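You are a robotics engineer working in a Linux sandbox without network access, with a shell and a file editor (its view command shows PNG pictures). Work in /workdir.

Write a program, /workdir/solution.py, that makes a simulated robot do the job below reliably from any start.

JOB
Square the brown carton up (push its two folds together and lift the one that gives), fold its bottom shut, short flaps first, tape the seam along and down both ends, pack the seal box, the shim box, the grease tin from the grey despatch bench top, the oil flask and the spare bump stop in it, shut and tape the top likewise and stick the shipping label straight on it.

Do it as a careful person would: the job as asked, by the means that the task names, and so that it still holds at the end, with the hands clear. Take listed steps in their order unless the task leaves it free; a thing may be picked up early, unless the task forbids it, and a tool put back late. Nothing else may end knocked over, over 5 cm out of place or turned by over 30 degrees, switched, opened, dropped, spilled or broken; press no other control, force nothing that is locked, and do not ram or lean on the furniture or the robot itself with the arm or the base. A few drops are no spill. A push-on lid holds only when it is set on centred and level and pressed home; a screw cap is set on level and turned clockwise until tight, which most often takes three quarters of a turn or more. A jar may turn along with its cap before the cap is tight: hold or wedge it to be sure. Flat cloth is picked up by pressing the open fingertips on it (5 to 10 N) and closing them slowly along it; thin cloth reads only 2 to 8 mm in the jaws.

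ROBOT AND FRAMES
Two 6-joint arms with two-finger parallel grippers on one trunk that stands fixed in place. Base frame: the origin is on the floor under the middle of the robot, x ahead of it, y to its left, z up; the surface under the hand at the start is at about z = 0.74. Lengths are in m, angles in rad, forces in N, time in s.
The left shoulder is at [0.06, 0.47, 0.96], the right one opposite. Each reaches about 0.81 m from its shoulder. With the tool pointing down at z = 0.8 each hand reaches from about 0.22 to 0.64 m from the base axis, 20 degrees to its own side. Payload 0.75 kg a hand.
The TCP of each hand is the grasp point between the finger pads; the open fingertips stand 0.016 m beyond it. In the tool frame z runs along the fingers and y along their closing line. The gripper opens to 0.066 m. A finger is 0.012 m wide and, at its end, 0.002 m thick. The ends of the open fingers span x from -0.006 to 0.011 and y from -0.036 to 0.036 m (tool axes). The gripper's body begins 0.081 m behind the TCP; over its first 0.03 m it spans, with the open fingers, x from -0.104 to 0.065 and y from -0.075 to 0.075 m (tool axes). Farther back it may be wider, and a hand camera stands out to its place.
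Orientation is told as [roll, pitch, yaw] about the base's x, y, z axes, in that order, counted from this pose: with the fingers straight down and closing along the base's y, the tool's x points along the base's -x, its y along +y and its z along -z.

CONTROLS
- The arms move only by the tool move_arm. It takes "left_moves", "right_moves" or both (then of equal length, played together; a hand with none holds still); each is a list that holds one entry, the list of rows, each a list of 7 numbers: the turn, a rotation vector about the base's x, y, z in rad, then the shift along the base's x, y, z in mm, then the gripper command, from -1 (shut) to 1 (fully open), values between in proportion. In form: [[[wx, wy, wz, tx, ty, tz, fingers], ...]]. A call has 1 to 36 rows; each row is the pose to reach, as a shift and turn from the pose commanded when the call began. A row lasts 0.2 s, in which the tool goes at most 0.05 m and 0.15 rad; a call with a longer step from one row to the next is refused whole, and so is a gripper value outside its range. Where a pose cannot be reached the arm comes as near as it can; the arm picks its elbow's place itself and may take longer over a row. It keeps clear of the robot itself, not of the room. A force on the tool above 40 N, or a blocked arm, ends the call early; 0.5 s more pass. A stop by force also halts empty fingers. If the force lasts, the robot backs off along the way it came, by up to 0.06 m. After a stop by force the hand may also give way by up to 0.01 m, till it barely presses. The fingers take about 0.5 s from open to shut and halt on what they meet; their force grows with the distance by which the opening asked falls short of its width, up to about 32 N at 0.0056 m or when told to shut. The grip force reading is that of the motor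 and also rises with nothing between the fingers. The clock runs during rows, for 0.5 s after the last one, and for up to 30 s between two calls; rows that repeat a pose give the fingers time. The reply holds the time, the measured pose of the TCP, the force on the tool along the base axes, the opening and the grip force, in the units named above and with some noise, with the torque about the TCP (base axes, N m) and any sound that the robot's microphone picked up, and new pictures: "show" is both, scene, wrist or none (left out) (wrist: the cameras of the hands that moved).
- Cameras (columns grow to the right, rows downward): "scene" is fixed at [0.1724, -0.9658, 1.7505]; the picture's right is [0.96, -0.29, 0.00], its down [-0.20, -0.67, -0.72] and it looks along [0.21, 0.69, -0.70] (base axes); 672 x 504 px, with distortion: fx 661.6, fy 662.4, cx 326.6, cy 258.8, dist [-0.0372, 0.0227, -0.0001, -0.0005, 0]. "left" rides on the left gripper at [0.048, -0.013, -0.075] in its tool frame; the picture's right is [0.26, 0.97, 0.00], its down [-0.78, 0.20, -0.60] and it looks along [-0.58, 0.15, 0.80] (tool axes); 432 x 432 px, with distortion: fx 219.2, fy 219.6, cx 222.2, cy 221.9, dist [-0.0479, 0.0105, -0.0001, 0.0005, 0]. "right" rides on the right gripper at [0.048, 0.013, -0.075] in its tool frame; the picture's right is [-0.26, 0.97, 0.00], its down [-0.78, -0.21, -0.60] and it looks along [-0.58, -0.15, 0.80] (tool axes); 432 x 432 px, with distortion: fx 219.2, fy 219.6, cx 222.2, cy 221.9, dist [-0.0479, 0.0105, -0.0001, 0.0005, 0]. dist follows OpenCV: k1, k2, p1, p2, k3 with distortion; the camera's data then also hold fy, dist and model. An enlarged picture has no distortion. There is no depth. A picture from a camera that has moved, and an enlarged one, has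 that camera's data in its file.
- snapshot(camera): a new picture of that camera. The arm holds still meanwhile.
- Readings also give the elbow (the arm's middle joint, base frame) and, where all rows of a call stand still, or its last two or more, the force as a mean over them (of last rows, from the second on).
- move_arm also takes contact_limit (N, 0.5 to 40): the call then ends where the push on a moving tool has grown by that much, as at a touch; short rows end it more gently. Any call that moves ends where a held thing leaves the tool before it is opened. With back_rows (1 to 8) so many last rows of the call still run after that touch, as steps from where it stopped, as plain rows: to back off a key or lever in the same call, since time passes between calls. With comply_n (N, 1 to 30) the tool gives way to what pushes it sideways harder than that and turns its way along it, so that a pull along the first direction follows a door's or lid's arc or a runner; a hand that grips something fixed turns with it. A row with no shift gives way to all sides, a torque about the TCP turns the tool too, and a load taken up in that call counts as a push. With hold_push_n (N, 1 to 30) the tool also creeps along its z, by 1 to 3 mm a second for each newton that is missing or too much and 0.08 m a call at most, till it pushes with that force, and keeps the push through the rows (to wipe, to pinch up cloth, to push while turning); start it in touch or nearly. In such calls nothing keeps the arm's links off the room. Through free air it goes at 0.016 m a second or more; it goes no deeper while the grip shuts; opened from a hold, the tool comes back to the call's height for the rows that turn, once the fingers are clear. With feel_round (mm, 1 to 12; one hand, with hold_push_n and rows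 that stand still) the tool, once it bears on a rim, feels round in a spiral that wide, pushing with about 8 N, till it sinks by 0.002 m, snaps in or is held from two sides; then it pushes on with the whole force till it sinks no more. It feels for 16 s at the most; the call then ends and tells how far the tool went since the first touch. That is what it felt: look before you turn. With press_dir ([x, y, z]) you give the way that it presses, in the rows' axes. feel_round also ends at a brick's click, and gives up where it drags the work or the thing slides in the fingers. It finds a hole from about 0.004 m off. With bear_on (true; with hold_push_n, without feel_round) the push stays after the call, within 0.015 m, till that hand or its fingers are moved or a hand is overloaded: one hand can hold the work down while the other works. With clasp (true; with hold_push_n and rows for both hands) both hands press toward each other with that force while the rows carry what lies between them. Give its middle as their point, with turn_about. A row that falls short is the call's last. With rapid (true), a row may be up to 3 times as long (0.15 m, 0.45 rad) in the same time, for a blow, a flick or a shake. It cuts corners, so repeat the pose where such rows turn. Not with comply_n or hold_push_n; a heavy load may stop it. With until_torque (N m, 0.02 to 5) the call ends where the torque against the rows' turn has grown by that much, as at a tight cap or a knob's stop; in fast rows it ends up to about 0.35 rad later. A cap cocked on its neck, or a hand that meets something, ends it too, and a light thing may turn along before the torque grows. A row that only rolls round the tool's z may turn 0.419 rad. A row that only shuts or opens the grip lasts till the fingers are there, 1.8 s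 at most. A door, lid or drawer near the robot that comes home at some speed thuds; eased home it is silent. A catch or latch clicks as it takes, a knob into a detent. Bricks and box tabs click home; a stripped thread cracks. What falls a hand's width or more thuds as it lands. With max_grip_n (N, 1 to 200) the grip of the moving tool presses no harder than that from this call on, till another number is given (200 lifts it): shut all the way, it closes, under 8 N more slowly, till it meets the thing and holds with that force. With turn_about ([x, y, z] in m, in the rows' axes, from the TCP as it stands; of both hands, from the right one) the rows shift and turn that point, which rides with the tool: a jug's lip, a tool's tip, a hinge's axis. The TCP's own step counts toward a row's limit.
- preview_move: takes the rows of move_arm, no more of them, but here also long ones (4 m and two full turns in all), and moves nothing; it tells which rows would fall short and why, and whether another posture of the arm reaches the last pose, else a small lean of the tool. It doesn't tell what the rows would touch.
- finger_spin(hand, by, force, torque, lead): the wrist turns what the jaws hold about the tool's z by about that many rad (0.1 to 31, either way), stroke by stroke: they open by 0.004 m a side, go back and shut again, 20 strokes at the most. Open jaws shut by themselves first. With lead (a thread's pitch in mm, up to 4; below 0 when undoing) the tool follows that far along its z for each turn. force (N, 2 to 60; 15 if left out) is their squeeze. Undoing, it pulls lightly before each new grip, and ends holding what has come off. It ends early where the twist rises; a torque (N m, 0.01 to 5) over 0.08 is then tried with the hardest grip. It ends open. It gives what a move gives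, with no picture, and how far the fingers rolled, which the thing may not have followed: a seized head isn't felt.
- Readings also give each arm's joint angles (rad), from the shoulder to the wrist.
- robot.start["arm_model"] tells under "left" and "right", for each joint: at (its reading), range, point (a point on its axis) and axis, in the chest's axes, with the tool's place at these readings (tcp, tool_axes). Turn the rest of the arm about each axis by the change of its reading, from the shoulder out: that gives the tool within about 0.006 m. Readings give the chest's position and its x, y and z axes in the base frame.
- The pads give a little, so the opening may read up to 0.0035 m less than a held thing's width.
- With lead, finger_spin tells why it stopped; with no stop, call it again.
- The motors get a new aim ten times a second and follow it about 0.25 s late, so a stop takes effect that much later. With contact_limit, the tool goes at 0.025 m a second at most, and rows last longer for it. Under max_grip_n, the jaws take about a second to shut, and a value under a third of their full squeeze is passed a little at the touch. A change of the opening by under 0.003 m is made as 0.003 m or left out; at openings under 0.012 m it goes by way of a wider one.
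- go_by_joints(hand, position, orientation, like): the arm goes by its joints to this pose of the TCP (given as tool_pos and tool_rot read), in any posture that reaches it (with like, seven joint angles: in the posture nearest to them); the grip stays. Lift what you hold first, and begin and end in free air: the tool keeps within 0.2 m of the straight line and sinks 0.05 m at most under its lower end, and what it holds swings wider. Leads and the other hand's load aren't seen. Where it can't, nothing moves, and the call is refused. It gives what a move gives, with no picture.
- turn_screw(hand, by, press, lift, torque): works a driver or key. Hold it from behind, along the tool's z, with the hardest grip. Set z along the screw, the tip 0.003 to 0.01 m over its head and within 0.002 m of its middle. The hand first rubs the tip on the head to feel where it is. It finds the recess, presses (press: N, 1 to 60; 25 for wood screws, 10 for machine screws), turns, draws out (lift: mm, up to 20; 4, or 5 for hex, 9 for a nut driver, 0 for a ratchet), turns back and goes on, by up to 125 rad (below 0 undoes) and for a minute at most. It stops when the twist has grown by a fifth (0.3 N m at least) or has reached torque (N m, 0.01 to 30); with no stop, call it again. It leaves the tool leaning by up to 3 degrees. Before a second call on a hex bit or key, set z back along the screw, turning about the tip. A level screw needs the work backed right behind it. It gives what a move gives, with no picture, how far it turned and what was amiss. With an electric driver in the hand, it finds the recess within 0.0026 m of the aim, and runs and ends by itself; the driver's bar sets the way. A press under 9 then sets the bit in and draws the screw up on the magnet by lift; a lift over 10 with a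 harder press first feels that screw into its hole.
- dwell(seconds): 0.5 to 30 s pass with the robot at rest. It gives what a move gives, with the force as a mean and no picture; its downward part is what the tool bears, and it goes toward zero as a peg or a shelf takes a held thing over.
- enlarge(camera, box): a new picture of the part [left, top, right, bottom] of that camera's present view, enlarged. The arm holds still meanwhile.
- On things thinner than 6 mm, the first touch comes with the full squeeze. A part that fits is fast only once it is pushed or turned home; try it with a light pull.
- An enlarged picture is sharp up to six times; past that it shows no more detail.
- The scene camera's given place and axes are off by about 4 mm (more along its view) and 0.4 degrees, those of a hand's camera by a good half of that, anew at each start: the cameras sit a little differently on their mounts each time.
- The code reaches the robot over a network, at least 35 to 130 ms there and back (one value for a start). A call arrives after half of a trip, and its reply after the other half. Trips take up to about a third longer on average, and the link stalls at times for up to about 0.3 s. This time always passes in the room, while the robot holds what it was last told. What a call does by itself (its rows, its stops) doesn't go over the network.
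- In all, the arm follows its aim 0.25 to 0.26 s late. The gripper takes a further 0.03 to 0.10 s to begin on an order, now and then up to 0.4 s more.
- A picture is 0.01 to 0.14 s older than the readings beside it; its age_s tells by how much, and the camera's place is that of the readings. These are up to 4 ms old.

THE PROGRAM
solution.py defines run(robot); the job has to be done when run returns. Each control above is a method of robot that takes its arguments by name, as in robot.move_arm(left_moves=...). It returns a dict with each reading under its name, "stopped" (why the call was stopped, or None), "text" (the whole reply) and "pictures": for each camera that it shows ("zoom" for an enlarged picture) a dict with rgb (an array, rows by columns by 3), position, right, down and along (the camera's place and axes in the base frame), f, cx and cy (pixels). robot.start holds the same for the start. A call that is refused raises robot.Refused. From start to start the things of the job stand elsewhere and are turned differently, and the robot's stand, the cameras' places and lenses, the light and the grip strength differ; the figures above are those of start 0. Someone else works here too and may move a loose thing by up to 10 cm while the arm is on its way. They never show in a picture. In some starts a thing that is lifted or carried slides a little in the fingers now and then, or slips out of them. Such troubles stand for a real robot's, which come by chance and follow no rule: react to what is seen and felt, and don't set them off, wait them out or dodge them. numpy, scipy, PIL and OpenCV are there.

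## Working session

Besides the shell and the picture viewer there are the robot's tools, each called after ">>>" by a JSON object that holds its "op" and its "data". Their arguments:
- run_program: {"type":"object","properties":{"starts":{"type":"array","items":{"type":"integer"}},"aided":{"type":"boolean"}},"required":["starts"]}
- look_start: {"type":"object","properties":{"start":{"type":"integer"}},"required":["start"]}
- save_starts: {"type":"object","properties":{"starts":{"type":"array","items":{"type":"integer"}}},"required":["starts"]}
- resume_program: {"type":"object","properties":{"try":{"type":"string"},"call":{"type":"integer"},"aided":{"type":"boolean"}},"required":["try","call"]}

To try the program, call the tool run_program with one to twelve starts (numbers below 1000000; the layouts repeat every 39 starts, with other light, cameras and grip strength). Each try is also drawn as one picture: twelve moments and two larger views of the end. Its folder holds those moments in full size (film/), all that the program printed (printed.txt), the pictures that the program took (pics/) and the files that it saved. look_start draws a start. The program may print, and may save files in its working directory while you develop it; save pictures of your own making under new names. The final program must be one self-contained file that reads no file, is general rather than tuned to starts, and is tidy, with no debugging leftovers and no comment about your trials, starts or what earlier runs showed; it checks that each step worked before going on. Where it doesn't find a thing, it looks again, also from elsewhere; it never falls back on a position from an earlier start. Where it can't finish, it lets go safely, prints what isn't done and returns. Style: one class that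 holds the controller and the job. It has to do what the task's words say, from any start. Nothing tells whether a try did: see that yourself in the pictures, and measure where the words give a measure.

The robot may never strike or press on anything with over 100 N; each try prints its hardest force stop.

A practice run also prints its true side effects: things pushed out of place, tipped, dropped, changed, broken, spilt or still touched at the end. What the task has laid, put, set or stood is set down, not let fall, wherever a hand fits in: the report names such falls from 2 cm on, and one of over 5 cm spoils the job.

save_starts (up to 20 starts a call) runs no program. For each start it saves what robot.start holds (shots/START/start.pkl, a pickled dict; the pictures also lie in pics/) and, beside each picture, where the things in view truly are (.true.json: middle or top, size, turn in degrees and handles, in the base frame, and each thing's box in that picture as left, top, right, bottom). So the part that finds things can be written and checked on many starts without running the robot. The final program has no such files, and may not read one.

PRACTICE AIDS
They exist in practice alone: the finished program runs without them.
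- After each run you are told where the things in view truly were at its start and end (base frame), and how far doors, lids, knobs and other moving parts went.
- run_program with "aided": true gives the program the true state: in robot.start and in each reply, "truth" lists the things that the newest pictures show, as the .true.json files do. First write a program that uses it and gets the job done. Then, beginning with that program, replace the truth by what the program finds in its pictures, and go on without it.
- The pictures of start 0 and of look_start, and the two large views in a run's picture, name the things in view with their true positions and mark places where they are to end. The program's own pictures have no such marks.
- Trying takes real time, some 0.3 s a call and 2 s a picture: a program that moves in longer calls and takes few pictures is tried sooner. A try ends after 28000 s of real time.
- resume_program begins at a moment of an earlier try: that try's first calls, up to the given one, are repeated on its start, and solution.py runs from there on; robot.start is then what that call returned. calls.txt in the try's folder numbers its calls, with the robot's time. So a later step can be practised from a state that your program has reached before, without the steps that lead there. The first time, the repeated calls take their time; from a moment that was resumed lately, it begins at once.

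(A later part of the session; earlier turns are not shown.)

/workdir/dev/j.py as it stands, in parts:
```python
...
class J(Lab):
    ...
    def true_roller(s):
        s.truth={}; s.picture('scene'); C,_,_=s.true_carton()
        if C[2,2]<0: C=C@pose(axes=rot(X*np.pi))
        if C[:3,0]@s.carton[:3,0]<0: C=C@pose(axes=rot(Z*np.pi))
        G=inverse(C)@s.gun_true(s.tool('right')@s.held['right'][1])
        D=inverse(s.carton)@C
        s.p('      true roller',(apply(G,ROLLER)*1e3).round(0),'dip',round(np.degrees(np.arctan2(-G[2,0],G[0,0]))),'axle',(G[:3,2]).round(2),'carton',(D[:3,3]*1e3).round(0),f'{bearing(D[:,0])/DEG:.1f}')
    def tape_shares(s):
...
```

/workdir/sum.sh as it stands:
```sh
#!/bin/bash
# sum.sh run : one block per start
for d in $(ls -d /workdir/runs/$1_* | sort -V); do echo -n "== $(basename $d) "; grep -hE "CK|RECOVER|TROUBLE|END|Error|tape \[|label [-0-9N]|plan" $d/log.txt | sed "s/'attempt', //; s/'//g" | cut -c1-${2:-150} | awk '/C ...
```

>>> {"op": "run_program", "data": {"starts": [1,3,5,6,8,9,11,14], "aided": true}}

```text
start 1: the program ran to its end; ended at 1502 s after 935 calls; force stops 0; side effects: none; picture: runs/105_start1/film.png
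truly, at the start (base frame, m): brown carton middle [0.47, -0.115, 0.742], turned -90.0 degrees; seal box middle [0.458, 0.29, 0.756], turned 163.0 degrees; brown carton inside top [0.425, -0.115, 0.828], turned -90.0 degrees; shim box middle [0.424, 0.106, 0.751], turned -175.0 degrees; grease tin middle [0.337, 0.213, 0.753], turned -52.0 degrees; oil flask middle [0.44, 0.193, 0.755], turned -93.0 degrees; spare bump stop middle [0.54, 0.072, 0.76], turned 147.0 degrees; shipping label middle [0.625, 0.145, 0.815], turned -90.0 degrees; brown carton left bottom flap middle [0.38, -0.08, 0.749], turned to 0.0 degrees (shut 90.0, open 0.0); brown carton front bottom flap middle [0.376, -0.115, 0.742], turned to 0.0 degrees (shut 90.0, open 0.0); label feeder middle [0.651, 0.145, 0.777], turned -90.0 degrees; brown carton back bottom flap middle [0.376, -0.285, 0.752], turned to 0.0 degrees (shut 90.0, open 0.0); brown carton left wall middle [0.47, -0.08, 0.749], turned to 2.0 degrees (shut 90.0, open 0.0); brown carton right bottom flap middle [0.38, -0.32, 0.745], turned to -0.0 degrees (shut 90.0, open 0.0); brown carton back wall middle [0.47, -0.285, 0.752], turned to 178.0 degrees (shut 90.0, open 0.0); brown carton left top flap middle [0.56, -0.08, 0.749], turned to 0.0 degrees (shut 90.0, open 0.0)
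truly, at the end (base frame, m): brown carton middle [0.424, -0.014, 0.792], turned -35.0 degrees; shipping label middle [0.392, -0.053, 0.845], turned -125.0 degrees; brown carton back top flap middle [0.355, -0.124, 0.843], turned to 90.2 degrees (shut 90.0, open 0.0); brown carton back wall middle [0.33, -0.16, 0.792], turned to 92.0 degrees (shut 90.0, open 0.0); brown carton left top flap middle [0.313, -0.041, 0.837], turned to 93.0 degrees (shut 90.0, open 0.0); brown carton left wall middle [0.277, -0.018, 0.792], turned to 88.0 degrees (shut 90.0, open 0.0); brown carton front top flap middle [0.4, -0.049, 0.843], turned to 90.3 degrees (shut 90.0, open 0.0); brown carton right top flap middle [0.441, -0.132, 0.839], turned to 90.2 degrees (shut 90.0, open 0.0); brown carton right wall middle [0.478, -0.156, 0.792], turned to 88.0 degrees (shut 90.0, open 0.0)
truly, parts that move: brown carton left bottom flap turns from 90 (shut) to 0 (open) degrees: 0 at the start, 0 to 147.9 on the way, 89.7 at the end; brown carton front bottom flap turns from 90 (shut) to 0 (open) degrees: 0 at the start, -0.1 to 90.3 on the way, 90 at the end; brown carton back bottom flap turns from 90 (shut) to 0 (open) degrees: 0 at the start, -0.2 to 90.4 on the way, 90.1 at the end; brown carton left wall turns from 90 (shut) to 0 (open) degrees: 2 at the start, 2 to 95.8 on the way, 88 at the end; brown carton right bottom flap turns from 90 (shut) to 0 (open) degrees: -0 at the start, -0 to 153.5 on the way, 89.7 at the end; brown carton back wall turns from 90 (shut) to 0 (open) degrees: 178 at the start, 45 to 178 on the way, 92 at the end; brown carton left top flap turns from 90 (shut) to 0 (open) degrees: 0 at the start, 0 to 152.9 on the way, 93 at the end; brown carton right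 wall turns from 90 (shut) to 0 (open) degrees: 2 at the start, 2 to 135 on the way, 88 at the end

start 3: the program ran to its end; ended at 1492 s after 921 calls; force stops 0; side effects: none; picture: runs/105_start3/film.png
truly, at the start (base frame, m): brown carton middle [0.413, -0.203, 0.742], turned -71.0 degrees; seal box middle [0.341, 0.18, 0.756], turned -15.0 degrees; brown carton inside top [0.371, -0.218, 0.828], turned -71.0 degrees; shim box middle [0.399, 0.025, 0.751], turned -159.0 degrees; grease tin middle [0.483, 0.064, 0.753], turned -72.0 degrees; oil flask middle [0.467, 0.162, 0.755], turned 20.0 degrees; spare bump stop middle [0.582, -0.059, 0.76], turned 164.0 degrees; shipping label middle [0.671, 0.111, 0.815], turned -110.0 degrees; brown carton back wall middle [0.47, -0.363, 0.752], turned to 178.0 degrees (shut 90.0, open 0.0); brown carton back top flap middle [0.558, -0.332, 0.752], turned to 0.0 degrees (shut 90.0, open 0.0); brown carton right wall middle [0.482, -0.396, 0.745], turned to 2.0 degrees (shut 90.0, open 0.0); brown carton back bottom flap middle [0.381, -0.394, 0.752], turned to 0.0 degrees (shut 90.0, open 0.0); brown carton right top flap middle [0.566, -0.366, 0.745], turned to -0.0 degrees (shut 90.0, open 0.0); brown carton left wall middle [0.402, -0.17, 0.749], turned to 2.0 degrees (shut 90.0, open 0.0); brown carton front top flap middle [0.502, -0.172, 0.742], turned to 0.0 degrees (shut 90.0, open 0.0); brown carton right bottom flap middle [0.397, -0.426, 0.745], turned to -0.0 degrees (shut 90.0, open 0.0)
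truly, at the end (base frame, m): brown carton middle [0.419, -0.004, 0.792], turned -36.0 degrees; shipping label middle [0.387, -0.041, 0.845], turned -127.0 degrees; brown carton left top flap middle [0.307, -0.028, 0.839], turned to 90.0 degrees (shut 90.0, open 0.0); brown carton front top flap middle [0.394, -0.039, 0.843], turned to 90.2 degrees (shut 90.0, open 0.0); brown carton back top flap middle [0.347, -0.113, 0.843], turned to 90.2 degrees (shut 90.0, open 0.0); red tape gun middle [0.431, -0.605, 0.769], turned -9.0 degrees
truly, parts that move: brown carton back wall turns from 90 (shut) to 0 (open) degrees: 178 at the start, 45 to 178 on the way, 91.9 at the end; brown carton back top flap turns from 90 (shut) to 0 (open) degrees: 0 at the start, -17.9 to 90.3 on the way, 90.2 at the end; brown carton right wall turns from 90 (shut) to 0 (open) degrees: 2 at the start, 2 to 135 on the way, 88.1 at the end; brown carton back bottom flap turns from 90 (shut) to 0 (open) degrees: 0 at the start, 0 to 90.3 on the way, 90.1 at the end; brown carton right top flap turns from 90 (shut) to 0 (open) degrees: -0 at the start, -0 to 143.6 on the way, 90 at the end; brown carton left wall turns from 90 (shut) to 0 (open) degrees: 2 at the start, 2 to 94.3 on the way, 88.1 at the end; brown carton front top flap turns from 90 (shut) to 0 (open) degrees: 0 at the start, -21.6 to 90.3 on the way, 90.2 at the end; brown carton right bottom flap turns from 90 (shut) to 0 (open) degrees: -0 at the start, -0 to 157.3 on the way, 89.7 at the end

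start 5: the program ran to its end; ended at 676 s after 404 calls; force stops 2, the hardest at 41 N; side effects: none; picture: runs/105_start5/film.png
truly, at the start (base frame, m): brown carton middle [0.41, -0.235, 0.742], turned -113.0 degrees; seal box middle [0.328, 0.001, 0.756], turned 78.0 degrees; brown carton inside top [0.369, -0.217, 0.828], turned -113.0 degrees; shim box middle [0.236, 0.108, 0.751], turned 11.0 degrees; grease tin middle [0.244, -0.007, 0.753], turned 52.0 degrees; oil flask middle [0.333, 0.189, 0.755], turned -142.0 degrees; spare bump stop middle [0.417, 0.038, 0.76], turned 132.0 degrees; shipping label middle [0.537, 0.042, 0.815], turned -81.0 degrees; brown carton back top flap middle [0.429, -0.428, 0.752], turned to 0.0 degrees (shut 90.0, open 0.0); brown carton right top flap middle [0.412, -0.459, 0.745], turned to -0.0 degrees (shut 90.0, open 0.0); brown carton back wall middle [0.343, -0.391, 0.752], turned to 178.0 degrees (shut 90.0, open 0.0); brown carton right wall middle [0.329, -0.423, 0.745], turned to 2.0 degrees (shut 90.0, open 0.0); brown carton front top flap middle [0.496, -0.272, 0.742], turned to 0.0 degrees (shut 90.0, open 0.0); label feeder middle [0.562, 0.046, 0.777], turned -81.0 degrees; brown carton back bottom flap middle [0.257, -0.354, 0.752], turned to 0.0 degrees (shut 90.0, open 0.0); brown carton left top flap middle [0.507, -0.238, 0.749], turned to 0.0 degrees (shut 90.0, open 0.0)
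truly, at the end (base frame, m): brown carton middle [0.298, 0.073, 0.827], turned -11.0 degrees; seal box middle [0.589, 0.244, 0.756], turned 157.0 degrees; oil flask middle [0.462, 0.24, 0.755], turned 151.0 degrees; spare bump stop middle [0.253, 0.262, 0.76], turned 49.0 degrees; brown carton right bottom flap middle [0.498, 0.131, 0.891], turned to -0.9 degrees (shut 90.0, open 0.0); brown carton right wall middle [0.486, 0.043, 0.881], turned to 33.2 degrees (shut 90.0, open 0.0); brown carton front bottom flap middle [0.308, 0.165, 0.84], turned to -5.0 degrees (shut 90.0, open 0.0); brown carton right top flap middle [0.475, -0.046, 0.872], turned to -0.9 degrees (shut 90.0, open 0.0); brown carton back bottom flap middle [0.482, 0.145, 0.82], turned to -4.6 degrees (shut 90.0, open 0.0); brown carton back wall middle [0.469, 0.052, 0.813], turned to 146.8 degrees (shut 90.0, open 0.0); brown carton back top flap middle [0.456, -0.04, 0.803], turned to 0.9 degrees (shut 90.0, open 0.0); brown carton front top flap middle [0.284, -0.02, 0.821], turned to -6.6 degrees (shut 90.0, open 0.0); brown carton left bottom flap middle [0.292, 0.171, 0.769], turned to 1.3 degrees (shut 90.0, open 0.0); label feeder middle [0.562, 0.046, 0.777], turned -82.0 degrees; leaflet middle [0.699, -0.266, 0.873], turned -103.0 degrees; brown carton left top flap middle [0.269, -0.006, 0.75], turned to 1.5 degrees (shut 90.0, open 0.0)
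truly, parts that move: brown carton back top flap turns from 90 (shut) to 0 (open) degrees: 0 at the start, -4.8 to 1.3 on the way, 0.9 at the end; brown carton right top flap turns from 90 (shut) to 0 (open) degrees: -0 at the start, -3.4 to -0 on the way, -0.9 at the end; brown carton back wall turns from 90 (shut) to 0 (open) degrees: 178 at the start, 45 to 178 on the way, 146.8 at the end; brown carton right wall turns from 90 (shut) to 0 (open) degrees: 2 at the start, 2 to 92.9 on the way, 33.2 at the end; brown carton front top flap turns from 90 (shut) to 0 (open) degrees: 0 at the start, -6.7 to 0.6 on the way, -6.6 at the end; brown carton back bottom flap turns from 90 (shut) to 0 (open) degrees: 0 at the start, -18.9 to 0.1 on the way, -4.6 at the end; brown carton left top flap turns from 90 (shut) to 0 (open) degrees: 0 at the start, 0 to 1.5 on the way, 1.5 at the end; brown carton left bottom flap turns from 90 (shut) to 0 (open) degrees: 0 at the start, 0 to 11.5 on the way, 1.3 at the end

start 6: the program ran to its end; ended at 1405 s after 855 calls; force stops 0; side effects: none; picture: runs/105_start6/film.png
truly, at the start (base frame, m): brown carton middle [0.425, -0.242, 0.742], turned -76.0 degrees; seal box middle [0.232, 0.149, 0.756], turned 106.0 degrees; brown carton inside top [0.382, -0.253, 0.828], turned -76.0 degrees; shim box middle [0.359, -0.01, 0.751], turned 169.0 degrees; grease tin middle [0.272, -0.02, 0.753], turned 3.0 degrees; oil flask middle [0.417, 0.252, 0.755], turned 31.0 degrees; spare bump stop middle [0.377, 0.139, 0.76], turned 143.0 degrees; shipping label middle [0.592, 0.048, 0.815], turned -69.0 degrees; brown carton front bottom flap middle [0.334, -0.265, 0.742], turned to 0.0 degrees (shut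 90.0, open 0.0); brown carton left bottom flap middle [0.329, -0.23, 0.749], turned to 0.0 degrees (shut 90.0, open 0.0); brown carton back bottom flap middle [0.376, -0.429, 0.752], turned to 0.0 degrees (shut 90.0, open 0.0); brown carton left wall middle [0.417, -0.208, 0.749], turned to 2.0 degrees (shut 90.0, open 0.0); brown carton back wall middle [0.467, -0.406, 0.752], turned to 178.0 degrees (shut 90.0, open 0.0); brown carton front top flap middle [0.516, -0.219, 0.742], turned to 0.0 degrees (shut 90.0, open 0.0); brown carton left top flap middle [0.504, -0.186, 0.749], turned to 0.0 degrees (shut 90.0, open 0.0); brown carton back top flap middle [0.558, -0.384, 0.752], turned to 0.0 degrees (shut 90.0, open 0.0)
truly, at the end (base frame, m): brown carton middle [0.408, -0.029, 0.792], turned -34.0 degrees; shipping label middle [0.378, -0.065, 0.845], turned -126.0 degrees; brown carton left top flap middle [0.297, -0.057, 0.839], turned to 90.0 degrees (shut 90.0, open 0.0); brown carton left wall middle [0.26, -0.033, 0.792], turned to 88.1 degrees (shut 90.0, open 0.0); red tape gun middle [0.445, -0.633, 0.769], turned 1.0 degrees; brown carton front top flap middle [0.383, -0.064, 0.843], turned to 90.2 degrees (shut 90.0, open 0.0); brown carton back wall middle [0.314, -0.175, 0.792], turned to 91.9 degrees (shut 90.0, open 0.0); brown carton back top flap middle [0.338, -0.14, 0.843], turned to 90.2 degrees (shut 90.0, open 0.0)
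truly, parts that move: brown carton front bottom flap turns from 90 (shut) to 0 (open) degrees: 0 at the start, 0 to 90.3 on the way, 90 at the end; brown carton left bottom flap turns from 90 (shut) to 0 (open) degrees: 0 at the start, 0 to 146.4 on the way, 89.7 at the end; brown carton back bottom flap turns from 90 (shut) to 0 (open) degrees: 0 at the start, 0 to 90.3 on the way, 90.1 at the end; brown carton left wall turns from 90 (shut) to 0 (open) degrees: 2 at the start, 2 to 135 on the way, 88.1 at the end; brown carton back wall turns from 90 (shut) to 0 (open) degrees: 178 at the start, 45 to 178 on the way, 91.9 at the end; brown carton front top flap turns from 90 (shut) to 0 (open) degrees: 0 at the start, -23.3 to 90.3 on the way, 90.2 at the end; brown carton left top flap turns from 90 (shut) to 0 (open) degrees: 0 at the start, 0 to 145.6 on the way, 90 at the end; brown carton back top flap turns from 90 (shut) to 0 (open) degrees: 0 at the start, -19.9 to 90.3 on the way, 90.2 at the end

start 8: the program ran to its end; ended at 1393 s after 817 calls; force stops 0; side effects: none; picture: runs/105_start8/film.png
truly, at the start (base frame, m): brown carton middle [0.314, -0.144, 0.742], turned -96.0 degrees; seal box middle [0.284, 0.192, 0.756], turned -138.0 degrees; brown carton inside top [0.27, -0.139, 0.828], turned -96.0 degrees; shim box middle [0.235, 0.035, 0.751], turned -69.0 degrees; grease tin middle [0.405, 0.28, 0.753], turned 92.0 degrees; oil flask middle [0.378, 0.087, 0.755], turned 34.0 degrees; spare bump stop middle [0.488, -0.004, 0.76], turned -83.0 degrees; shipping label middle [0.591, 0.041, 0.815], turned -102.0 degrees; brown carton left top flap middle [0.407, -0.118, 0.749], turned to 0.0 degrees (shut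 90.0, open 0.0); brown carton front top flap middle [0.408, -0.153, 0.742], turned to 0.0 degrees (shut 90.0, open 0.0); brown carton left wall middle [0.318, -0.109, 0.749], turned to 2.0 degrees (shut 90.0, open 0.0); brown carton back top flap middle [0.391, -0.322, 0.752], turned to 0.0 degrees (shut 90.0, open 0.0); brown carton back wall middle [0.297, -0.313, 0.752], turned to 178.0 degrees (shut 90.0, open 0.0); brown carton left bottom flap middle [0.228, -0.1, 0.749], turned to 0.0 degrees (shut 90.0, open 0.0); brown carton front bottom flap middle [0.221, -0.134, 0.742], turned to 0.0 degrees (shut 90.0, open 0.0); brown carton back bottom flap middle [0.204, -0.303, 0.752], turned to 0.0 degrees (shut 90.0, open 0.0)
truly, at the end (base frame, m): brown carton middle [0.444, -0.059, 0.792], turned -41.0 degrees; shipping label middle [0.383, -0.085, 0.845], turned -129.0 degrees; red tape gun middle [0.408, -0.614, 0.769], turned 13.0 degrees; brown carton left top flap middle [0.33, -0.073, 0.839], turned to 90.0 degrees (shut 90.0, open 0.0); brown carton left wall middle [0.297, -0.046, 0.792], turned to 88.1 degrees (shut 90.0, open 0.0); brown carton back wall middle [0.334, -0.193, 0.792], turned to 91.9 degrees (shut 90.0, open 0.0); brown carton back top flap middle [0.362, -0.161, 0.843], turned to 90.1 degrees (shut 90.0, open 0.0); brown carton right top flap middle [0.447, -0.179, 0.839], turned to 90.0 degrees (shut 90.0, open 0.0); brown carton front top flap middle [0.415, -0.092, 0.843], turned to 90.2 degrees (shut 90.0, open 0.0)
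truly, parts that move: brown carton left top flap turns from 90 (shut) to 0 (open) degrees: 0 at the start, 0 to 145.3 on the way, 90 at the end; brown carton front top flap turns from 90 (shut) to 0 (open) degrees: 0 at the start, -23.3 to 90.3 on the way, 90.2 at the end; brown carton left wall turns from 90 (shut) to 0 (open) degrees: 2 at the start, 2 to 135 on the way, 88.1 at the end; brown carton back top flap turns from 90 (shut) to 0 (open) degrees: 0 at the start, -19.4 to 90.2 on the way, 90.1 at the end; brown carton back wall turns from 90 (shut) to 0 (open) degrees: 178 at the start, 45 to 178 on the way, 91.9 at the end; brown carton left bottom flap turns from 90 (shut) to 0 (open) degrees: 0 at the start, 0 to 146.3 on the way, 89.7 at the end; brown carton front bottom flap turns from 90 (shut) to 0 (open) degrees: 0 at the start, 0 to 90.3 on the way, 90 at the end; brown carton back bottom flap turns from 90 (shut) to 0 (open) degrees: 0 at the start, 0 to 90.4 on the way, 90.1 at the end

start 9: the program ran to its end; ended at 977 s after 569 calls; force stops 0; side effects: shim box was let fall 4 cm into its place; picture: runs/105_start9/film.png
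truly, at the start (base frame, m): brown carton middle [0.347, -0.178, 0.742], turned -63.0 degrees; seal box middle [0.31, 0.251, 0.756], turned 157.0 degrees; brown carton inside top [0.307, -0.199, 0.828], turned -63.0 degrees; shim box middle [0.421, 0.069, 0.751], turned 169.0 degrees; grease tin middle [0.317, 0.006, 0.753], turned 47.0 degrees; oil flask middle [0.269, 0.107, 0.755], turned -98.0 degrees; spare bump stop middle [0.555, -0.026, 0.76], turned 141.0 degrees; shipping label middle [0.514, 0.166, 0.815], turned -99.0 degrees; brown carton back wall middle [0.424, -0.329, 0.752], turned to 178.0 degrees (shut 90.0, open 0.0); brown carton back top flap middle [0.508, -0.287, 0.752], turned to 0.0 degrees (shut 90.0, open 0.0); brown carton left wall middle [0.331, -0.147, 0.749], turned to 2.0 degrees (shut 90.0, open 0.0); brown carton front top flap middle [0.43, -0.135, 0.742], turned to 0.0 degrees (shut 90.0, open 0.0); brown carton left top flap middle [0.411, -0.106, 0.749], turned to 0.0 degrees (shut 90.0, open 0.0); brown carton back bottom flap middle [0.341, -0.372, 0.752], turned to 0.0 degrees (shut 90.0, open 0.0); brown carton front bottom flap middle [0.263, -0.221, 0.742], turned to 0.0 degrees (shut 90.0, open 0.0); brown carton left bottom flap middle [0.251, -0.188, 0.749], turned to 0.0 degrees (shut 90.0, open 0.0)
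truly, at the end (base frame, m): brown carton middle [0.436, -0.039, 0.792], turned -87.0 degrees; brown carton inside top [0.35, -0.044, 0.748], turned -87.0 degrees; shim box middle [0.249, 0.271, 0.751], turned 23.0 degrees; grease tin middle [0.246, 0.161, 0.753], turned -78.0 degrees; oil flask middle [0.593, 0.301, 0.755], turned -19.0 degrees; spare bump stop middle [0.555, -0.026, 0.76], turned 141.0 degrees; shipping label middle [0.514, 0.166, 0.815], turned -99.0 degrees; brown carton right top flap middle [0.357, -0.169, 0.882], turned to 0.0 degrees (shut 90.0, open 0.0); brown carton back top flap middle [0.265, -0.056, 0.886], turned to 1.6 degrees (shut 90.0, open 0.0); brown carton left wall middle [0.342, 0.074, 0.792], turned to 87.7 degrees (shut 90.0, open 0.0); brown carton left top flap middle [0.342, 0.074, 0.882], turned to 0.3 degrees (shut 90.0, open 0.0); brown carton right wall middle [0.357, -0.169, 0.792], turned to 87.7 degrees (shut 90.0, open 0.0); brown carton left bottom flap middle [0.347, 0.031, 0.746], turned to 90.0 degrees (shut 90.0, open 0.0); brown carton front top flap middle [0.436, -0.039, 0.886], turned to -0.4 degrees (shut 90.0, open 0.0); brown carton back wall middle [0.263, -0.056, 0.792], turned to 92.3 degrees (shut 90.0, open 0.0); brown carton right bottom flap middle [0.353, -0.126, 0.748], turned to 92.8 degrees (shut 90.0, open 0.0)
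truly, parts that move: brown carton back wall turns from 90 (shut) to 0 (open) degrees: 178 at the start, 45 to 178 on the way, 92.3 at the end; brown carton back top flap turns from 90 (shut) to 0 (open) degrees: 0 at the start, -6.1 to 1.6 on the way, 1.6 at the end; brown carton left wall turns from 90 (shut) to 0 (open) degrees: 2 at the start, 2 to 135 on the way, 87.7 at the end; brown carton front top flap turns from 90 (shut) to 0 (open) degrees: 0 at the start, -0.9 to 6.5 on the way, -0.4 at the end; brown carton left top flap turns from 90 (shut) to 0 (open) degrees: 0 at the start, 0 to 0.3 on the way, 0.3 at the end; brown carton back bottom flap turns from 90 (shut) to 0 (open) degrees: 0 at the start, 0 to 90.3 on the way, 90.2 at the end; brown carton front bottom flap turns from 90 (shut) to 0 (open) degrees: 0 at the start, 0 to 90.3 on the way, 90.2 at the end; brown carton left bottom flap turns from 90 (shut) to 0 (open) degrees: 0 at the start, 0 to 148.2 on the way, 90 at the end

start 11: the program ran to its end; ended at 557 s after 326 calls; force stops 1, the hardest at 40 N; side effects: w gun is still touched; picture: runs/105_start11/film.png
truly, at the start (base frame, m): brown carton middle [0.329, -0.11, 0.742], turned -73.0 degrees; seal box middle [0.349, 0.233, 0.756], turned 14.0 degrees; brown carton inside top [0.286, -0.123, 0.828], turned -73.0 degrees; shim box middle [0.327, 0.091, 0.751], turned 7.0 degrees; grease tin middle [0.532, 0.031, 0.753], turned 9.0 degrees; oil flask middle [0.302, 0.334, 0.755], turned 1.0 degrees; spare bump stop middle [0.528, 0.33, 0.76], turned -61.0 degrees; shipping label middle [0.51, 0.211, 0.815], turned -84.0 degrees; brown carton left wall middle [0.319, -0.076, 0.749], turned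 to 2.0 degrees (shut 90.0, open 0.0); brown carton left bottom flap middle [0.233, -0.102, 0.749], turned to 0.0 degrees (shut 90.0, open 0.0); brown carton front bottom flap middle [0.239, -0.137, 0.742], turned to 0.0 degrees (shut 90.0, open 0.0); brown carton left top flap middle [0.405, -0.05, 0.749], turned to 0.0 degrees (shut 90.0, open 0.0); brown carton front top flap middle [0.419, -0.083, 0.742], turned to 0.0 degrees (shut 90.0, open 0.0); brown carton back wall middle [0.378, -0.272, 0.752], turned to 178.0 degrees (shut 90.0, open 0.0); brown carton back bottom flap middle [0.288, -0.299, 0.752], turned to 0.0 degrees (shut 90.0, open 0.0); brown carton back top flap middle [0.468, -0.245, 0.752], turned to 0.0 degrees (shut 90.0, open 0.0)
truly, at the end (base frame, m): brown carton middle [0.301, -0.161, 0.876], turned -35.0 degrees; seal box middle [0.406, 0.407, 0.756], turned 29.0 degrees; brown carton inside top [0.351, -0.09, 0.921], turned -35.0 degrees; shim box middle [0.231, 0.236, 0.751], turned -139.0 degrees; grease tin middle [0.433, 0.318, 0.753], turned -9.0 degrees; oil flask middle [0.302, 0.334, 0.755], turned 1.0 degrees; spare bump stop middle [0.528, 0.33, 0.76], turned -61.0 degrees; shipping label middle [0.51, 0.211, 0.815], turned -84.0 degrees; red tape gun middle [0.304, -0.018, 1.334], turned 18.0 degrees; brown carton back bottom flap middle [0.381, -0.057, 0.927], turned to 90.3 degrees (shut 90.0, open 0.0); brown carton left bottom flap middle [0.288, -0.048, 0.923], turned to 90.2 degrees (shut 90.0, open 0.0); brown carton back wall middle [0.405, -0.022, 0.876], turned to 92.3 degrees (shut 90.0, open 0.0); brown carton front bottom flap middle [0.326, -0.125, 0.927], turned to 90.2 degrees (shut 90.0, open 0.0); brown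 carton right bottom flap middle [0.419, -0.135, 0.919], turned to 95.9 degrees (shut 90.0, open 0.0); brown carton right wall middle [0.454, -0.161, 0.876], turned to 87.7 degrees (shut 90.0, open 0.0)
truly, parts that move: brown carton left wall turns from 90 (shut) to 0 (open) degrees: 2 at the start, 2 to 135 on the way, 87.7 at the end; brown carton left bottom flap turns from 90 (shut) to 0 (open) degrees: 0 at the start, 0 to 147 on the way, 90.2 at the end; brown carton front bottom flap turns from 90 (shut) to 0 (open) degrees: 0 at the start, 0 to 90.3 on the way, 90.2 at the end; brown carton left top flap turns from 90 (shut) to 0 (open) degrees: 0 at the start, -0.3 to 1.3 on the way, 1.2 at the end; brown carton front top flap turns from 90 (shut) to 0 (open) degrees: 0 at the start, -0.1 to 6.2 on the way, 1.1 at the end; brown carton back wall turns from 90 (shut) to 0 (open) degrees: 178 at the start, 45 to 178 on the way, 92.3 at the end; brown carton back bottom flap turns from 90 (shut) to 0 (open) degrees: 0 at the start, 0 to 90.3 on the way, 90.3 at the end; brown carton back top flap turns from 90 (shut) to 0 (open) degrees: 0 at the start, -1.4 to 0.1 on the way, -0.4 at the end

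start 14: the program ran to its end; ended at 1350 s after 776 calls; force stops 1, the hardest at 40 N; side effects: none; picture: runs/105_start14/film.png
truly, at the start (base frame, m): brown carton middle [0.365, -0.228, 0.742], turned -84.0 degrees; seal box middle [0.461, 0.249, 0.756], turned -98.0 degrees; brown carton inside top [0.321, -0.233, 0.828], turned -84.0 degrees; shim box middle [0.321, 0.007, 0.751], turned -147.0 degrees; grease tin middle [0.483, -0.008, 0.753], turned 140.0 degrees; oil flask middle [0.265, 0.114, 0.755], turned 102.0 degrees; spare bump stop middle [0.329, 0.257, 0.76], turned 13.0 degrees; shipping label middle [0.568, 0.084, 0.815], turned -90.0 degrees; brown carton left wall middle [0.361, -0.193, 0.749], turned to 2.0 degrees (shut 90.0, open 0.0); brown carton left top flap middle [0.451, -0.184, 0.749], turned to 0.0 degrees (shut 90.0, open 0.0); label feeder middle [0.594, 0.084, 0.777], turned -90.0 degrees; brown carton front top flap middle [0.458, -0.218, 0.742], turned to 0.0 degrees (shut 90.0, open 0.0); brown carton left bottom flap middle [0.272, -0.203, 0.749], turned to 0.0 degrees (shut 90.0, open 0.0); brown carton front bottom flap middle [0.272, -0.239, 0.742], turned to 0.0 degrees (shut 90.0, open 0.0); brown carton back wall middle [0.384, -0.397, 0.752], turned to 178.0 degrees (shut 90.0, open 0.0); brown carton back top flap middle [0.477, -0.387, 0.752], turned to 0.0 degrees (shut 90.0, open 0.0)
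truly, at the end (base frame, m): brown carton middle [0.45, -0.057, 0.792], turned -40.0 degrees; shipping label middle [0.406, -0.096, 0.845], turned -130.0 degrees; brown carton left top flap middle [0.337, -0.074, 0.839], turned to 90.0 degrees (shut 90.0, open 0.0); brown carton left wall middle [0.303, -0.048, 0.792], turned to 88.1 degrees (shut 90.0, open 0.0); brown carton back wall middle [0.343, -0.194, 0.793], turned to 91.9 degrees (shut 90.0, open 0.0); brown carton back top flap middle [0.371, -0.161, 0.843], turned to 90.1 degrees (shut 90.0, open 0.0); red tape gun middle [0.499, -0.668, 0.769], turned 40.0 degrees; brown carton right top flap middle [0.456, -0.177, 0.839], turned to 90.0 degrees (shut 90.0, open 0.0); brown carton front top flap middle [0.422, -0.09, 0.843], turned to 90.2 degrees (shut 90.0, open 0.0)
truly, parts that move: brown carton left wall turns from 90 (shut) to 0 (open) degrees: 2 at the start, 2 to 135 on the way, 88.1 at the end; brown carton left top flap turns from 90 (shut) to 0 (open) degrees: 0 at the start, 0 to 145.6 on the way, 90 at the end; brown carton front top flap turns from 90 (shut) to 0 (open) degrees: 0 at the start, -22.8 to 90.3 on the way, 90.2 at the end; brown carton left bottom flap turns from 90 (shut) to 0 (open) degrees: 0 at the start, 0 to 147.4 on the way, 89.7 at the end; brown carton front bottom flap turns from 90 (shut) to 0 (open) degrees: 0 at the start, 0 to 90.3 on the way, 90 at the end; brown carton back wall turns from 90 (shut) to 0 (open) degrees: 178 at the start, 45 to 178 on the way, 91.9 at the end; brown carton back top flap turns from 90 (shut) to 0 (open) degrees: 0 at the start, -19.1 to 90.3 on the way, 90.1 at the end; brown carton right wall turns from 90 (shut) to 0 (open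) degrees: 2 at the start, 2 to 135 on the way, 88.1 at the end
```

```bash
cd /workdir; ./sum.sh 105 170
```

```text
== 105_start1 [62 96] plan (0.39,0.04,-90) (0.38,-0.08,-38) (0.39,-0.03,-75) edges 0.28 0.40 fit [0, 0, 0]
survey:63 
[80 126] RECOVER a move was stopped (stopped in row 5 (left hand): the held thing left the tool; the commanded pose is now the measured one) [park, set_down, travel, swin
clear:177 square:229 stand:246 short1:261 
[388 639] tape [1. 1. 0.]
[388 639] RECOVER the tape does not cover the seam and both ends [seal]
[403 658] tape [1. 1. 0.]
[482 791] tape [1. 1. 1.]
bottom:483 turn:514 seal:544 shim:576 grease:605 oil:634 spare:663 short2:695 
[791 1295] tape [1. 1. 1.]
top:792 
[803 1318] find label NONE [0.587, 0.146, 0.994]
[851 1393] label None ([0.392, -0.053, 0.845], -125.0, 0)
[851 1393] RECOVER the label is not on the carton [label]
[863 1408] find label NONE [0.392, -0.053, 0.845]
[863 1408] find label NONE [0.392, -0.053, 0.845]
[863 1408] find label NONE [0.392, -0.053, 0.845]
[884 1435] find label NONE [0.392, -0.053, 0.845]
[887 1438] find label NONE [0.392, -0.053, 0.845]
[890 1443] find label NONE [0.392, -0.053, 0.845]
[890 1443] RECOVER the label was not found [label, take_label, spot]
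[902 1458] find label NONE [0.392, -0.053, 0.845]
[905 1461] find label NONE [0.392, -0.053, 0.845]
[908 1466] find label NONE [0.392, -0.053, 0.845]
[929 1494] find label NONE [0.392, -0.053, 0.845]
[932 1498] find label NONE [0.392, -0.053, 0.845]
[935 1502] find label NONE [0.392, -0.053, 0.845]
[935 1502] RECOVER the label was not found [label, take_label, spot]
== 105_start3 [62 92] plan (0.39,0.04,-90) (0.38,-0.08,-38) (0.39,-0.03,-75) edges 0.28 0.35 fit [0, 0, 0]
survey:63 clear:193 square:271 stand:288 short1:303 
[394 663] RECOVER a move was stopped (stopped in row 4 (right hand): the held thing left the tool; the commanded pose is now the measured one) [seal, return_gun, travel, 
[410 686] tape [1. 1. 1.]
bottom:411 turn:442 seal:471 shim:498 grease:526 oil:557 spare:585 short2:612 
[728 1202] tape [1. 1. 1.]
top:729 
[741 1225] find label NONE [0.633, 0.121, 0.993]
[787 1299] label None ([0.387, -0.041, 0.845], -127.0, 0)
[787 1299] RECOVER the label is not on the carton [label]
[799 1314] find label NONE [0.387, -0.041, 0.845]
[799 1314] find label NONE [0.387, -0.041, 0.845]
[799 1314] find label NONE [0.387, -0.041, 0.845]
[820 1341] find label NONE [0.387, -0.041, 0.845]
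[823 1346] find label NONE [0.387, -0.041, 0.845]
[827 1354] find label NONE [0.387, -0.041, 0.845]
[827 1354] RECOVER the label was not found [label, take_label, spot]
[839 1371] find label NONE [0.387, -0.041, 0.845]
[842 1376] find label NONE [0.387, -0.041, 0.845]
[846 1383] find label NONE [0.387, -0.041, 0.845]
[867 1411] find label NONE [0.387, -0.041, 0.845]
[870 1415] find label NONE [0.387, -0.041, 0.845]
[874 1423] find label NONE [0.387, -0.041, 0.845]
[874 1423] RECOVER the label was not found [label, take_label, spot]
[886 1440] find label NONE [0.387, -0.041, 0.845]
[889 1445] find label NONE [0.387, -0.041, 0.845]
[893 1452] find label NONE [0.387, -0.041, 0.845]
[914 1480] find label NONE [0.387, -0.041, 0.845]
[917 1484] find label NONE [0.387, -0.041, 0.845]
[921 1492] find label NONE [0.387, -0.041, 0.845]
[921 1492] RECOVER the label was not found [label, take_label, spot]
== 105_start5 [65 104] plan (0.34,-0.08,-90) (0.37,-0.10,-38) (0.35,-0.05,-83) edges 0.18 0.30 fit [11, 0, 0]
survey:66 clear:172 
[234 374] RECOVER the flat carton could not be slid to its place [square, drag]
square:307 stand:325 
[343 579] RECOVER a move was stopped (stopped in row 13 (right hand): the force on the tool passed its limit at 40 N (the readings are from after the stop); the commanded
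[363 615] RECOVER a move was stopped (stopped in row 11 (left hand): the force on the tool passed its limit at 41 N (the readings are from after the stop); the commanded 
[384 645] RECOVER the carton was not found in a shape that it can have [recover, locate]
[404 676] RECOVER the carton was not found in a shape that it can have [recover, locate]
== 105_start6 [64 100] plan (0.36,0.04,-82) (0.37,-0.10,-38) (0.35,-0.03,-83) edges 0.22 0.34 fit [0, 0, 0]
survey:65 clear:179 square:260 stand:277 short1:292 
[396 665] tape [1. 1. 1.]
bottom:397 turn:440 seal:468 shim:497 grease:527 oil:557 spare:586 short2:613 
[710 1178] tape [1. 1. 1.]
top:711 
[724 1204] find label NONE [0.554, 0.035, 0.994]
[771 1290] label None ([0.378, -0.065, 0.845], -126.0, 0)
[771 1290] RECOVER the label is not on the carton [label]
[783 1306] find label NONE [0.378, -0.065, 0.845]
[783 1306] find label NONE [0.378, -0.065, 0.845]
[783 1306] find label NONE [0.378, -0.065, 0.845]
[801 1330] find label NONE [0.378, -0.065, 0.845]
[801 1330] find label NONE [0.378, -0.065, 0.845]
[801 1330] find label NONE [0.378, -0.065, 0.845]
[801 1330] RECOVER the label was not found [label, take_label, spot]
[810 1344] find label NONE [0.378, -0.065, 0.845]
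[810 1344] find label NONE [0.378, -0.065, 0.845]
[810 1344] find label NONE [0.378, -0.065, 0.845]
[828 1367] find label NONE [0.378, -0.065, 0.845]
[828 1367] find label NONE [0.378, -0.065, 0.845]
[828 1367] find label NONE [0.378, -0.065, 0.845]
[828 1367] RECOVER the label was not found [label, take_label, spot]
[837 1381] find label NONE [0.378, -0.065, 0.845]
[837 1381] find label NONE [0.378, -0.065, 0.845]
[837 1381] find label NONE [0.378, -0.065, 0.845]
[855 1405] find label NONE [0.378, -0.065, 0.845]
[855 1405] find label NONE [0.378, -0.065, 0.845]
[855 1405] find label NONE [0.378, -0.065, 0.845]
[855 1405] RECOVER the label was not found [label, take_label, spot]
[855 1405] TROUBLE the label was not found [label, take_label, spot]
== 105_start8 [63 106] plan (0.36,0.04,-90) (0.37,-0.10,-38) (0.35,-0.05,-83) edges 0.19 0.35 fit [0, 0, 0]
survey:64 clear:175 square:236 stand:253 short1:268 
[362 624] tape [1. 1. 0.]
[362 624] RECOVER the tape does not cover the seam and both ends [seal]
[377 644] tape [1. 1. 0.]
[458 782] tape [1. 1. 1.]
bottom:459 turn:490 seal:518 shim:547 grease:575 oil:602 spare:630 short2:656 
[752 1284] tape [1. 1. 1.]
top:753 
[768 1313] find label NONE [0.542, 0.037, 0.985]
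[815 1389] label 2.0000000000000027 ([0.383, -0.085, 0.845], -129.0, 0)
label:816 
[817 1393] END
== 105_start9 [62 106] plan (0.34,0.02,-90) (0.37,-0.10,-38) (0.35,-0.05,-83) edges 0.21 0.35 fit [2, 0, 0]
survey:63 clear:148 square:227 stand:245 short1:260 
[346 598] RECOVER the roller did not get over the near edge [seal, run_tape, tape_near_end]
[348 602] RECOVER the right hand has no free way to [ 0.34 -0.65  0.89] [recover, let_go, return_gun, travel]
[350 607] RECOVER the right hand has no free way to [ 0.34 -0.65  0.89] [recover, let_go, return_gun, travel]
[373 652] tape [1. 1. 0.]
[460 800] tape [1. 1. 1.]
bottom:461 turn:504 
[518 901] RECOVER a move was stopped (stopped in row 5 (left hand): the held thing left the tool; the commanded pose is now the measured one) [pack, take_item, move, play
seal:555 
[569 976] RECOVER a move was stopped (stopped in row 5 (left hand): the held thing left the tool; the commanded pose is now the measured one) [pack, take_item, move, play
== 105_start11 [62 96] plan (0.36,0.08,-90) (0.37,-0.10,-38) (0.35,-0.05,-83) edges 0.19 0.45 fit [17, 0, 0]
survey:63 clear:129 
[135 216] RECOVER a move was stopped (stopped in row 6 (left hand): the force on the tool passed its limit at 40 N (the readings are from after the stop); the commanded p
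square:198 stand:216 short1:231 
[320 544] RECOVER the right hand has no free way to [ 0.38 -0.47  0.88] [seal, return_gun, travel]
[322 548] RECOVER the right hand has no free way to [ 0.38 -0.47  0.88] [recover, let_go, return_gun, travel]
[324 552] RECOVER the right hand has no free way to [ 0.38 -0.47  0.88] [recover, let_go, return_gun, travel]
[326 557] RECOVER the right hand has no free way to [ 0.38 -0.47  0.88] [recover, let_go, return_gun, travel]
== 105_start14 [65 106] plan (0.34,0.04,-90) (0.37,-0.10,-38) (0.35,-0.05,-83) edges 0.20 0.35 fit [1, 0, 0]
survey:66 clear:151 
[168 285] RECOVER a move was stopped (stopped in row 6 (left hand): the force on the tool passed its limit at 40 N (the readings are from after the stop); the commanded p
square:245 stand:262 short1:277 
[384 676] tape [1. 1. 1.]
bottom:385 turn:428 seal:457 shim:485 grease:513 oil:540 spare:567 short2:593 
[674 1180] RECOVER a move was stopped (stopped in row 5 (right hand): the held thing left the tool; the commanded pose is now the measured one) [seal, return_gun, travel,
[690 1204] tape [1. 1. 1.]
top:691 
[703 1228] RECOVER a move was stopped (stopped in row 6 (left hand): the arm was blocked (hand on something outside); the commanded pose is now the measured one) [label, 
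[724 1263]   take_label 0.6654 L [0.509 0.084 0.826] e[ 1. -1.  6.] F[-5 12 32] o0.0000 R [ 0.261 -0.48   1.064] e[1. 0. 4.] F[ 2  0 -1] o0.0660
[727 1267] find label NONE [0.519, 0.092, 0.963]
[774 1346] label 0.0 ([0.406, -0.096, 0.845], -130.0, 0)
label:775 
[776 1350] END
```

```bash
cd /workdir; for s in 1 8 3; do echo "=== $s"; awk '/sight/{n++} n==1' runs/105_start$s/log.txt | grep -E "roll|text|sight|tape" | sed 's/^\[[0-9 ]*\] *//' | awk '/^roll/{printf "%s ", $0; next}{print}' | sed 's/  */ /g; s/true roller/T/; s/\. /,/g' | awk '/-0.1 /{go=1} go||/sight/' | cut -c1-190 | head -22; done
```

```text
=== 1
sight 0.82 [ -1.6 -2.3 3.6 -0.1 -16.4 -0.4] err (array([ 0., -8., -2.]), array([ 0., -0., 2.]))
roll [ 0.154 0.016 90,0,0,] -> [153,1,11.] o0.0217 T [147,3,13.] dip 90 axle [ 0.02 -1,0.01] carton [ 6,-5,-1.] 1.7
roll [ 0.136 0.009 90,-2.5 0,] -> [141,-0,10.] o0.0217 T [138,9,11.] dip 88 axle [-0.06 -1,-0,] carton [ 6,-6,-1.] 1.3
text heard: rip, rip
roll [ 0.141 0.045 90,-4.5 0,] -> [133,3,49.] o0.0220 T [137,9,49.] dip 87 axle [ 0.01 -1,-0,] carton [ 6,-6,-1.] 1.5
roll [ 0.141 0.055 90,-3.5 0,] -> [128,3,59.] o0.0220 T [131,12,59.] dip 88 axle [-0.04 -1,-0,] carton [ 6,-6,-1.] 1.5
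roll [ 0.141 0.06 90,-3.5 0,] -> [115,6,63.] o0.0217 T [111,13,65.] dip 91 axle [-0,-1,0.] carton [ 6,-6,-1.] 1.5
text heard: rip
roll [ 0.114 0.066 88,0,-7,] -> [115,1,63.] o0.0217 T [110,10,65.] dip 88 axle [-0.03 -1,-0,] carton [ 6,-6,-1.] 1.5
text heard: rip, rip
roll [ 0.04 0.066 80,-1,-8,] -> [38,-1,63.] o0.0217 T [35,9,65.] dip 79 axle [-0.02 -1,0,] carton [ 6,-6,-1.] 1.5
text heard: rip, rip, rip, rip, rip
roll [-0.1 0.066 35,-1,-6.5 ] -> [-106,-1,63.] o0.0217 T [-109,13,66.] dip 35 axle [-0.03 -1,0,] carton [ 6,-6,-1.] 1.6
roll [-0.115 0.066 35,-1,-6,] -> [-129,-1,54.] o0.0217 T [-131,14,56.] dip 36 axle [-0.03 -1,-0.02] carton [ 6,-6,-1.] 1.6
roll [-0.12 0.066 35,-1,-6,] -> [-133,-1,53.] o0.0217 T [-137,14,55.] dip 37 axle [-0.04 -1,-0.02] carton [ 6,-6,-1.] 1.6
roll [-0.125 0.066 35,-1,-6,] -> [-138,-1,53.] o0.0217 T [-142,13,54.] dip 37 axle [-0.04 -1,-0.02] carton [ 6,-6,-1.] 1.6
roll [-0.135 0.044 35,3,0,] -> [-128,2,47.] o0.0217 T [-134,15,46.] dip 35 axle [-0.02 -1,0.02] carton [ 6,-6,-1.] 1.6
roll [-0.128 0.016 35,5,0,] -> [-117,3,22.] o0.0223 T [-135,18,12.] dip 40 axle [-0.01 -1,0.01] carton [ 8,-6,-1.] 1.8
text heard: snap
roll [-0.128 0.017 56,3.5 0,] -> [-118,1,18.] o0.0223 T [-140,15,13.] dip 61 axle [-0.03 -1,0.01] carton [ 8,-6,-1.] 1.8
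roll [-0.07 0.125 66,0,0,] -> [-68,1,128.] o0.0223 T [-89,15,126.] dip 70 axle [-0.03 -1,-0,] carton [ 8,-6,-1.] 1.9
tape [1,1,0.]
=== 8
sight 0.68 [ -2.9 -0.7 -1.9 0.2 -12.1 -0.5] err (array([ 0., 2., -1.]), array([ 0., -0., 1.]))
roll [-0.1 0.066 35,-1,-6.5 ] -> [-107,1,63.] o0.0220 T [-110,14,65.] dip 35 axle [-0.02 -1,-0.02] carton [ 5,-14,-1.] 0.6
roll [-0.115 0.066 35,-1,-6,] -> [-132,-1,51.] o0.0217 T [-135,12,53.] dip 37 axle [-0.04 -1,-0.03] carton [ 5,-14,-1.] 0.5
roll [-0.129 0.044 35,3,0,] -> [-127,2,44.] o0.0220 T [-135,14,41.] dip 37 axle [-0.02 -1,0,] carton [ 5,-14,-1.] 0.5
roll [-0.127 0.016 35,5,0,] -> [-121,3,19.] o0.0220 T [-134,16,11.] dip 39 axle [-0.02 -1,0.01] carton [ 7,-14,-1.] 0.9
text heard: snap
roll [-0.127 0.017 56,3.5 0,] -> [-122,2,16.] o0.0223 T [-139,16,12.] dip 60 axle [-0.03 -1,0.01] carton [ 7,-14,-1.] 1.0
roll [-0.07 0.125 66,0,0,] -> [-71,2,125.] o0.0223 T [-89,17,123.] dip 70 axle [-0.03 -1,0,] carton [ 7,-14,-1.] 1.0
tape [1,1,0.]
RECOVER the tape does not cover the seam and both ends ['attempt', 'seal']
tape [1,1,0.]
find tape gun [ 0.405 -0.6 ] 10 err [5,5.] -1 
find tape gun [ 0.405 -0.601] 11 err [5,4.] -0 
find tape gun [ 0.404 -0.602] 11 err [4,3.] -0 
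=== 3
sight 0.80 [ -0,-0.9 -3.7 -0.1 -11.7 -0.4] err (array([-1., -2., -1.]), array([-0., -0., -1.]))
roll [ 0.154 0.016 90,0,0,] -> [153,-0,13.] o0.0218 T [149,9,16.] dip 90 axle [-0.02 -1,-0,] carton [ 5,-6,-1.] 0.4
roll [ 0.136 0.009 90,-2.5 0,] -> [139,-2,10.] o0.0218 T [136,6,12.] dip 88 axle [ 0.02 -1,-0,] carton [ 5,-6,-1.] 0.4
text heard: rip, rip
roll [ 0.139 0.045 90,-4.5 0,] -> [131,-0,46.] o0.0221 T [139,7,47.] dip 86 axle [ 0.02 -1,-0,] carton [ 4,-7,-1.] 0.6
roll [ 0.139 0.055 90,-3.5 0,] -> [125,1,59.] o0.0221 T [131,11,59.] dip 88 axle [-0.04 -1,-0.01] carton [ 4,-7,-1.] 0.6
roll [ 0.139 0.06 90,-3.5 0,] -> [108,5,64.] o0.0218 T [108,16,65.] dip 91 axle [-0.04 -1,-0.01] carton [ 4,-7,-1.] 0.6
text heard: rip
roll [ 0.112 0.066 88,0,-7,] -> [110,-0,63.] o0.0218 T [107,10,64.] dip 88 axle [-0.03 -1,-0,] carton [ 4,-7,-1.] 0.6
text heard: rip, rip
roll [ 0.04 0.066 80,-1,-8,] -> [35,-1,63.] o0.0218 T [33,9,65.] dip 80 axle [-0.01 -1,-0,] carton [ 5,-7,-1.] 0.5
text heard: rip, rip, rip, rip, rip
roll [-0.1 0.066 35,-1,-6.5 ] -> [-107,-2,61.] o0.0218 T [-108,5,65.] dip 35 axle [-0.01 -1,-0.01] carton [ 5,-4,-1.] 0.5
roll [-0.115 0.066 35,-1,-6,] -> [-132,-3,50.] o0.0218 T [-134,4,53.] dip 38 axle [-0.03 -1,-0.02] carton [ 5,-4,-1.] 0.5
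text heard: rip
roll [-0.129 0.044 35,3,0,] -> [-127,2,44.] o0.0221 T [-135,9,40.] dip 38 axle [-0.01 -1,-0,] carton [ 5,-4,-1.] 0.5
text heard: rip
roll [-0.127 0.016 35,5,0,] -> [-118,2,18.] o0.0227 T [-134,9,9.] dip 41 axle [-0.03 -1,0,] carton [ 6,-4,-1.] 0.7
text heard: snap
roll [-0.127 0.017 56,3.5 0,] -> [-118,1,16.] o0.0230 T [-139,7,13.] dip 62 axle [-0.04 -1,0.01] carton [ 6,-5,-1.] 0.7
roll [-0.07 0.125 66,0,0,] -> [-69,-1,125.] o0.0221 T [-84,7,125.] dip 70 axle [ 0.02 -1,0.02] carton [ 6,-4,-1.] 0.7
text stopped in row 4 (right hand): the held thing left the tool; the commanded pose is now the measured one
```

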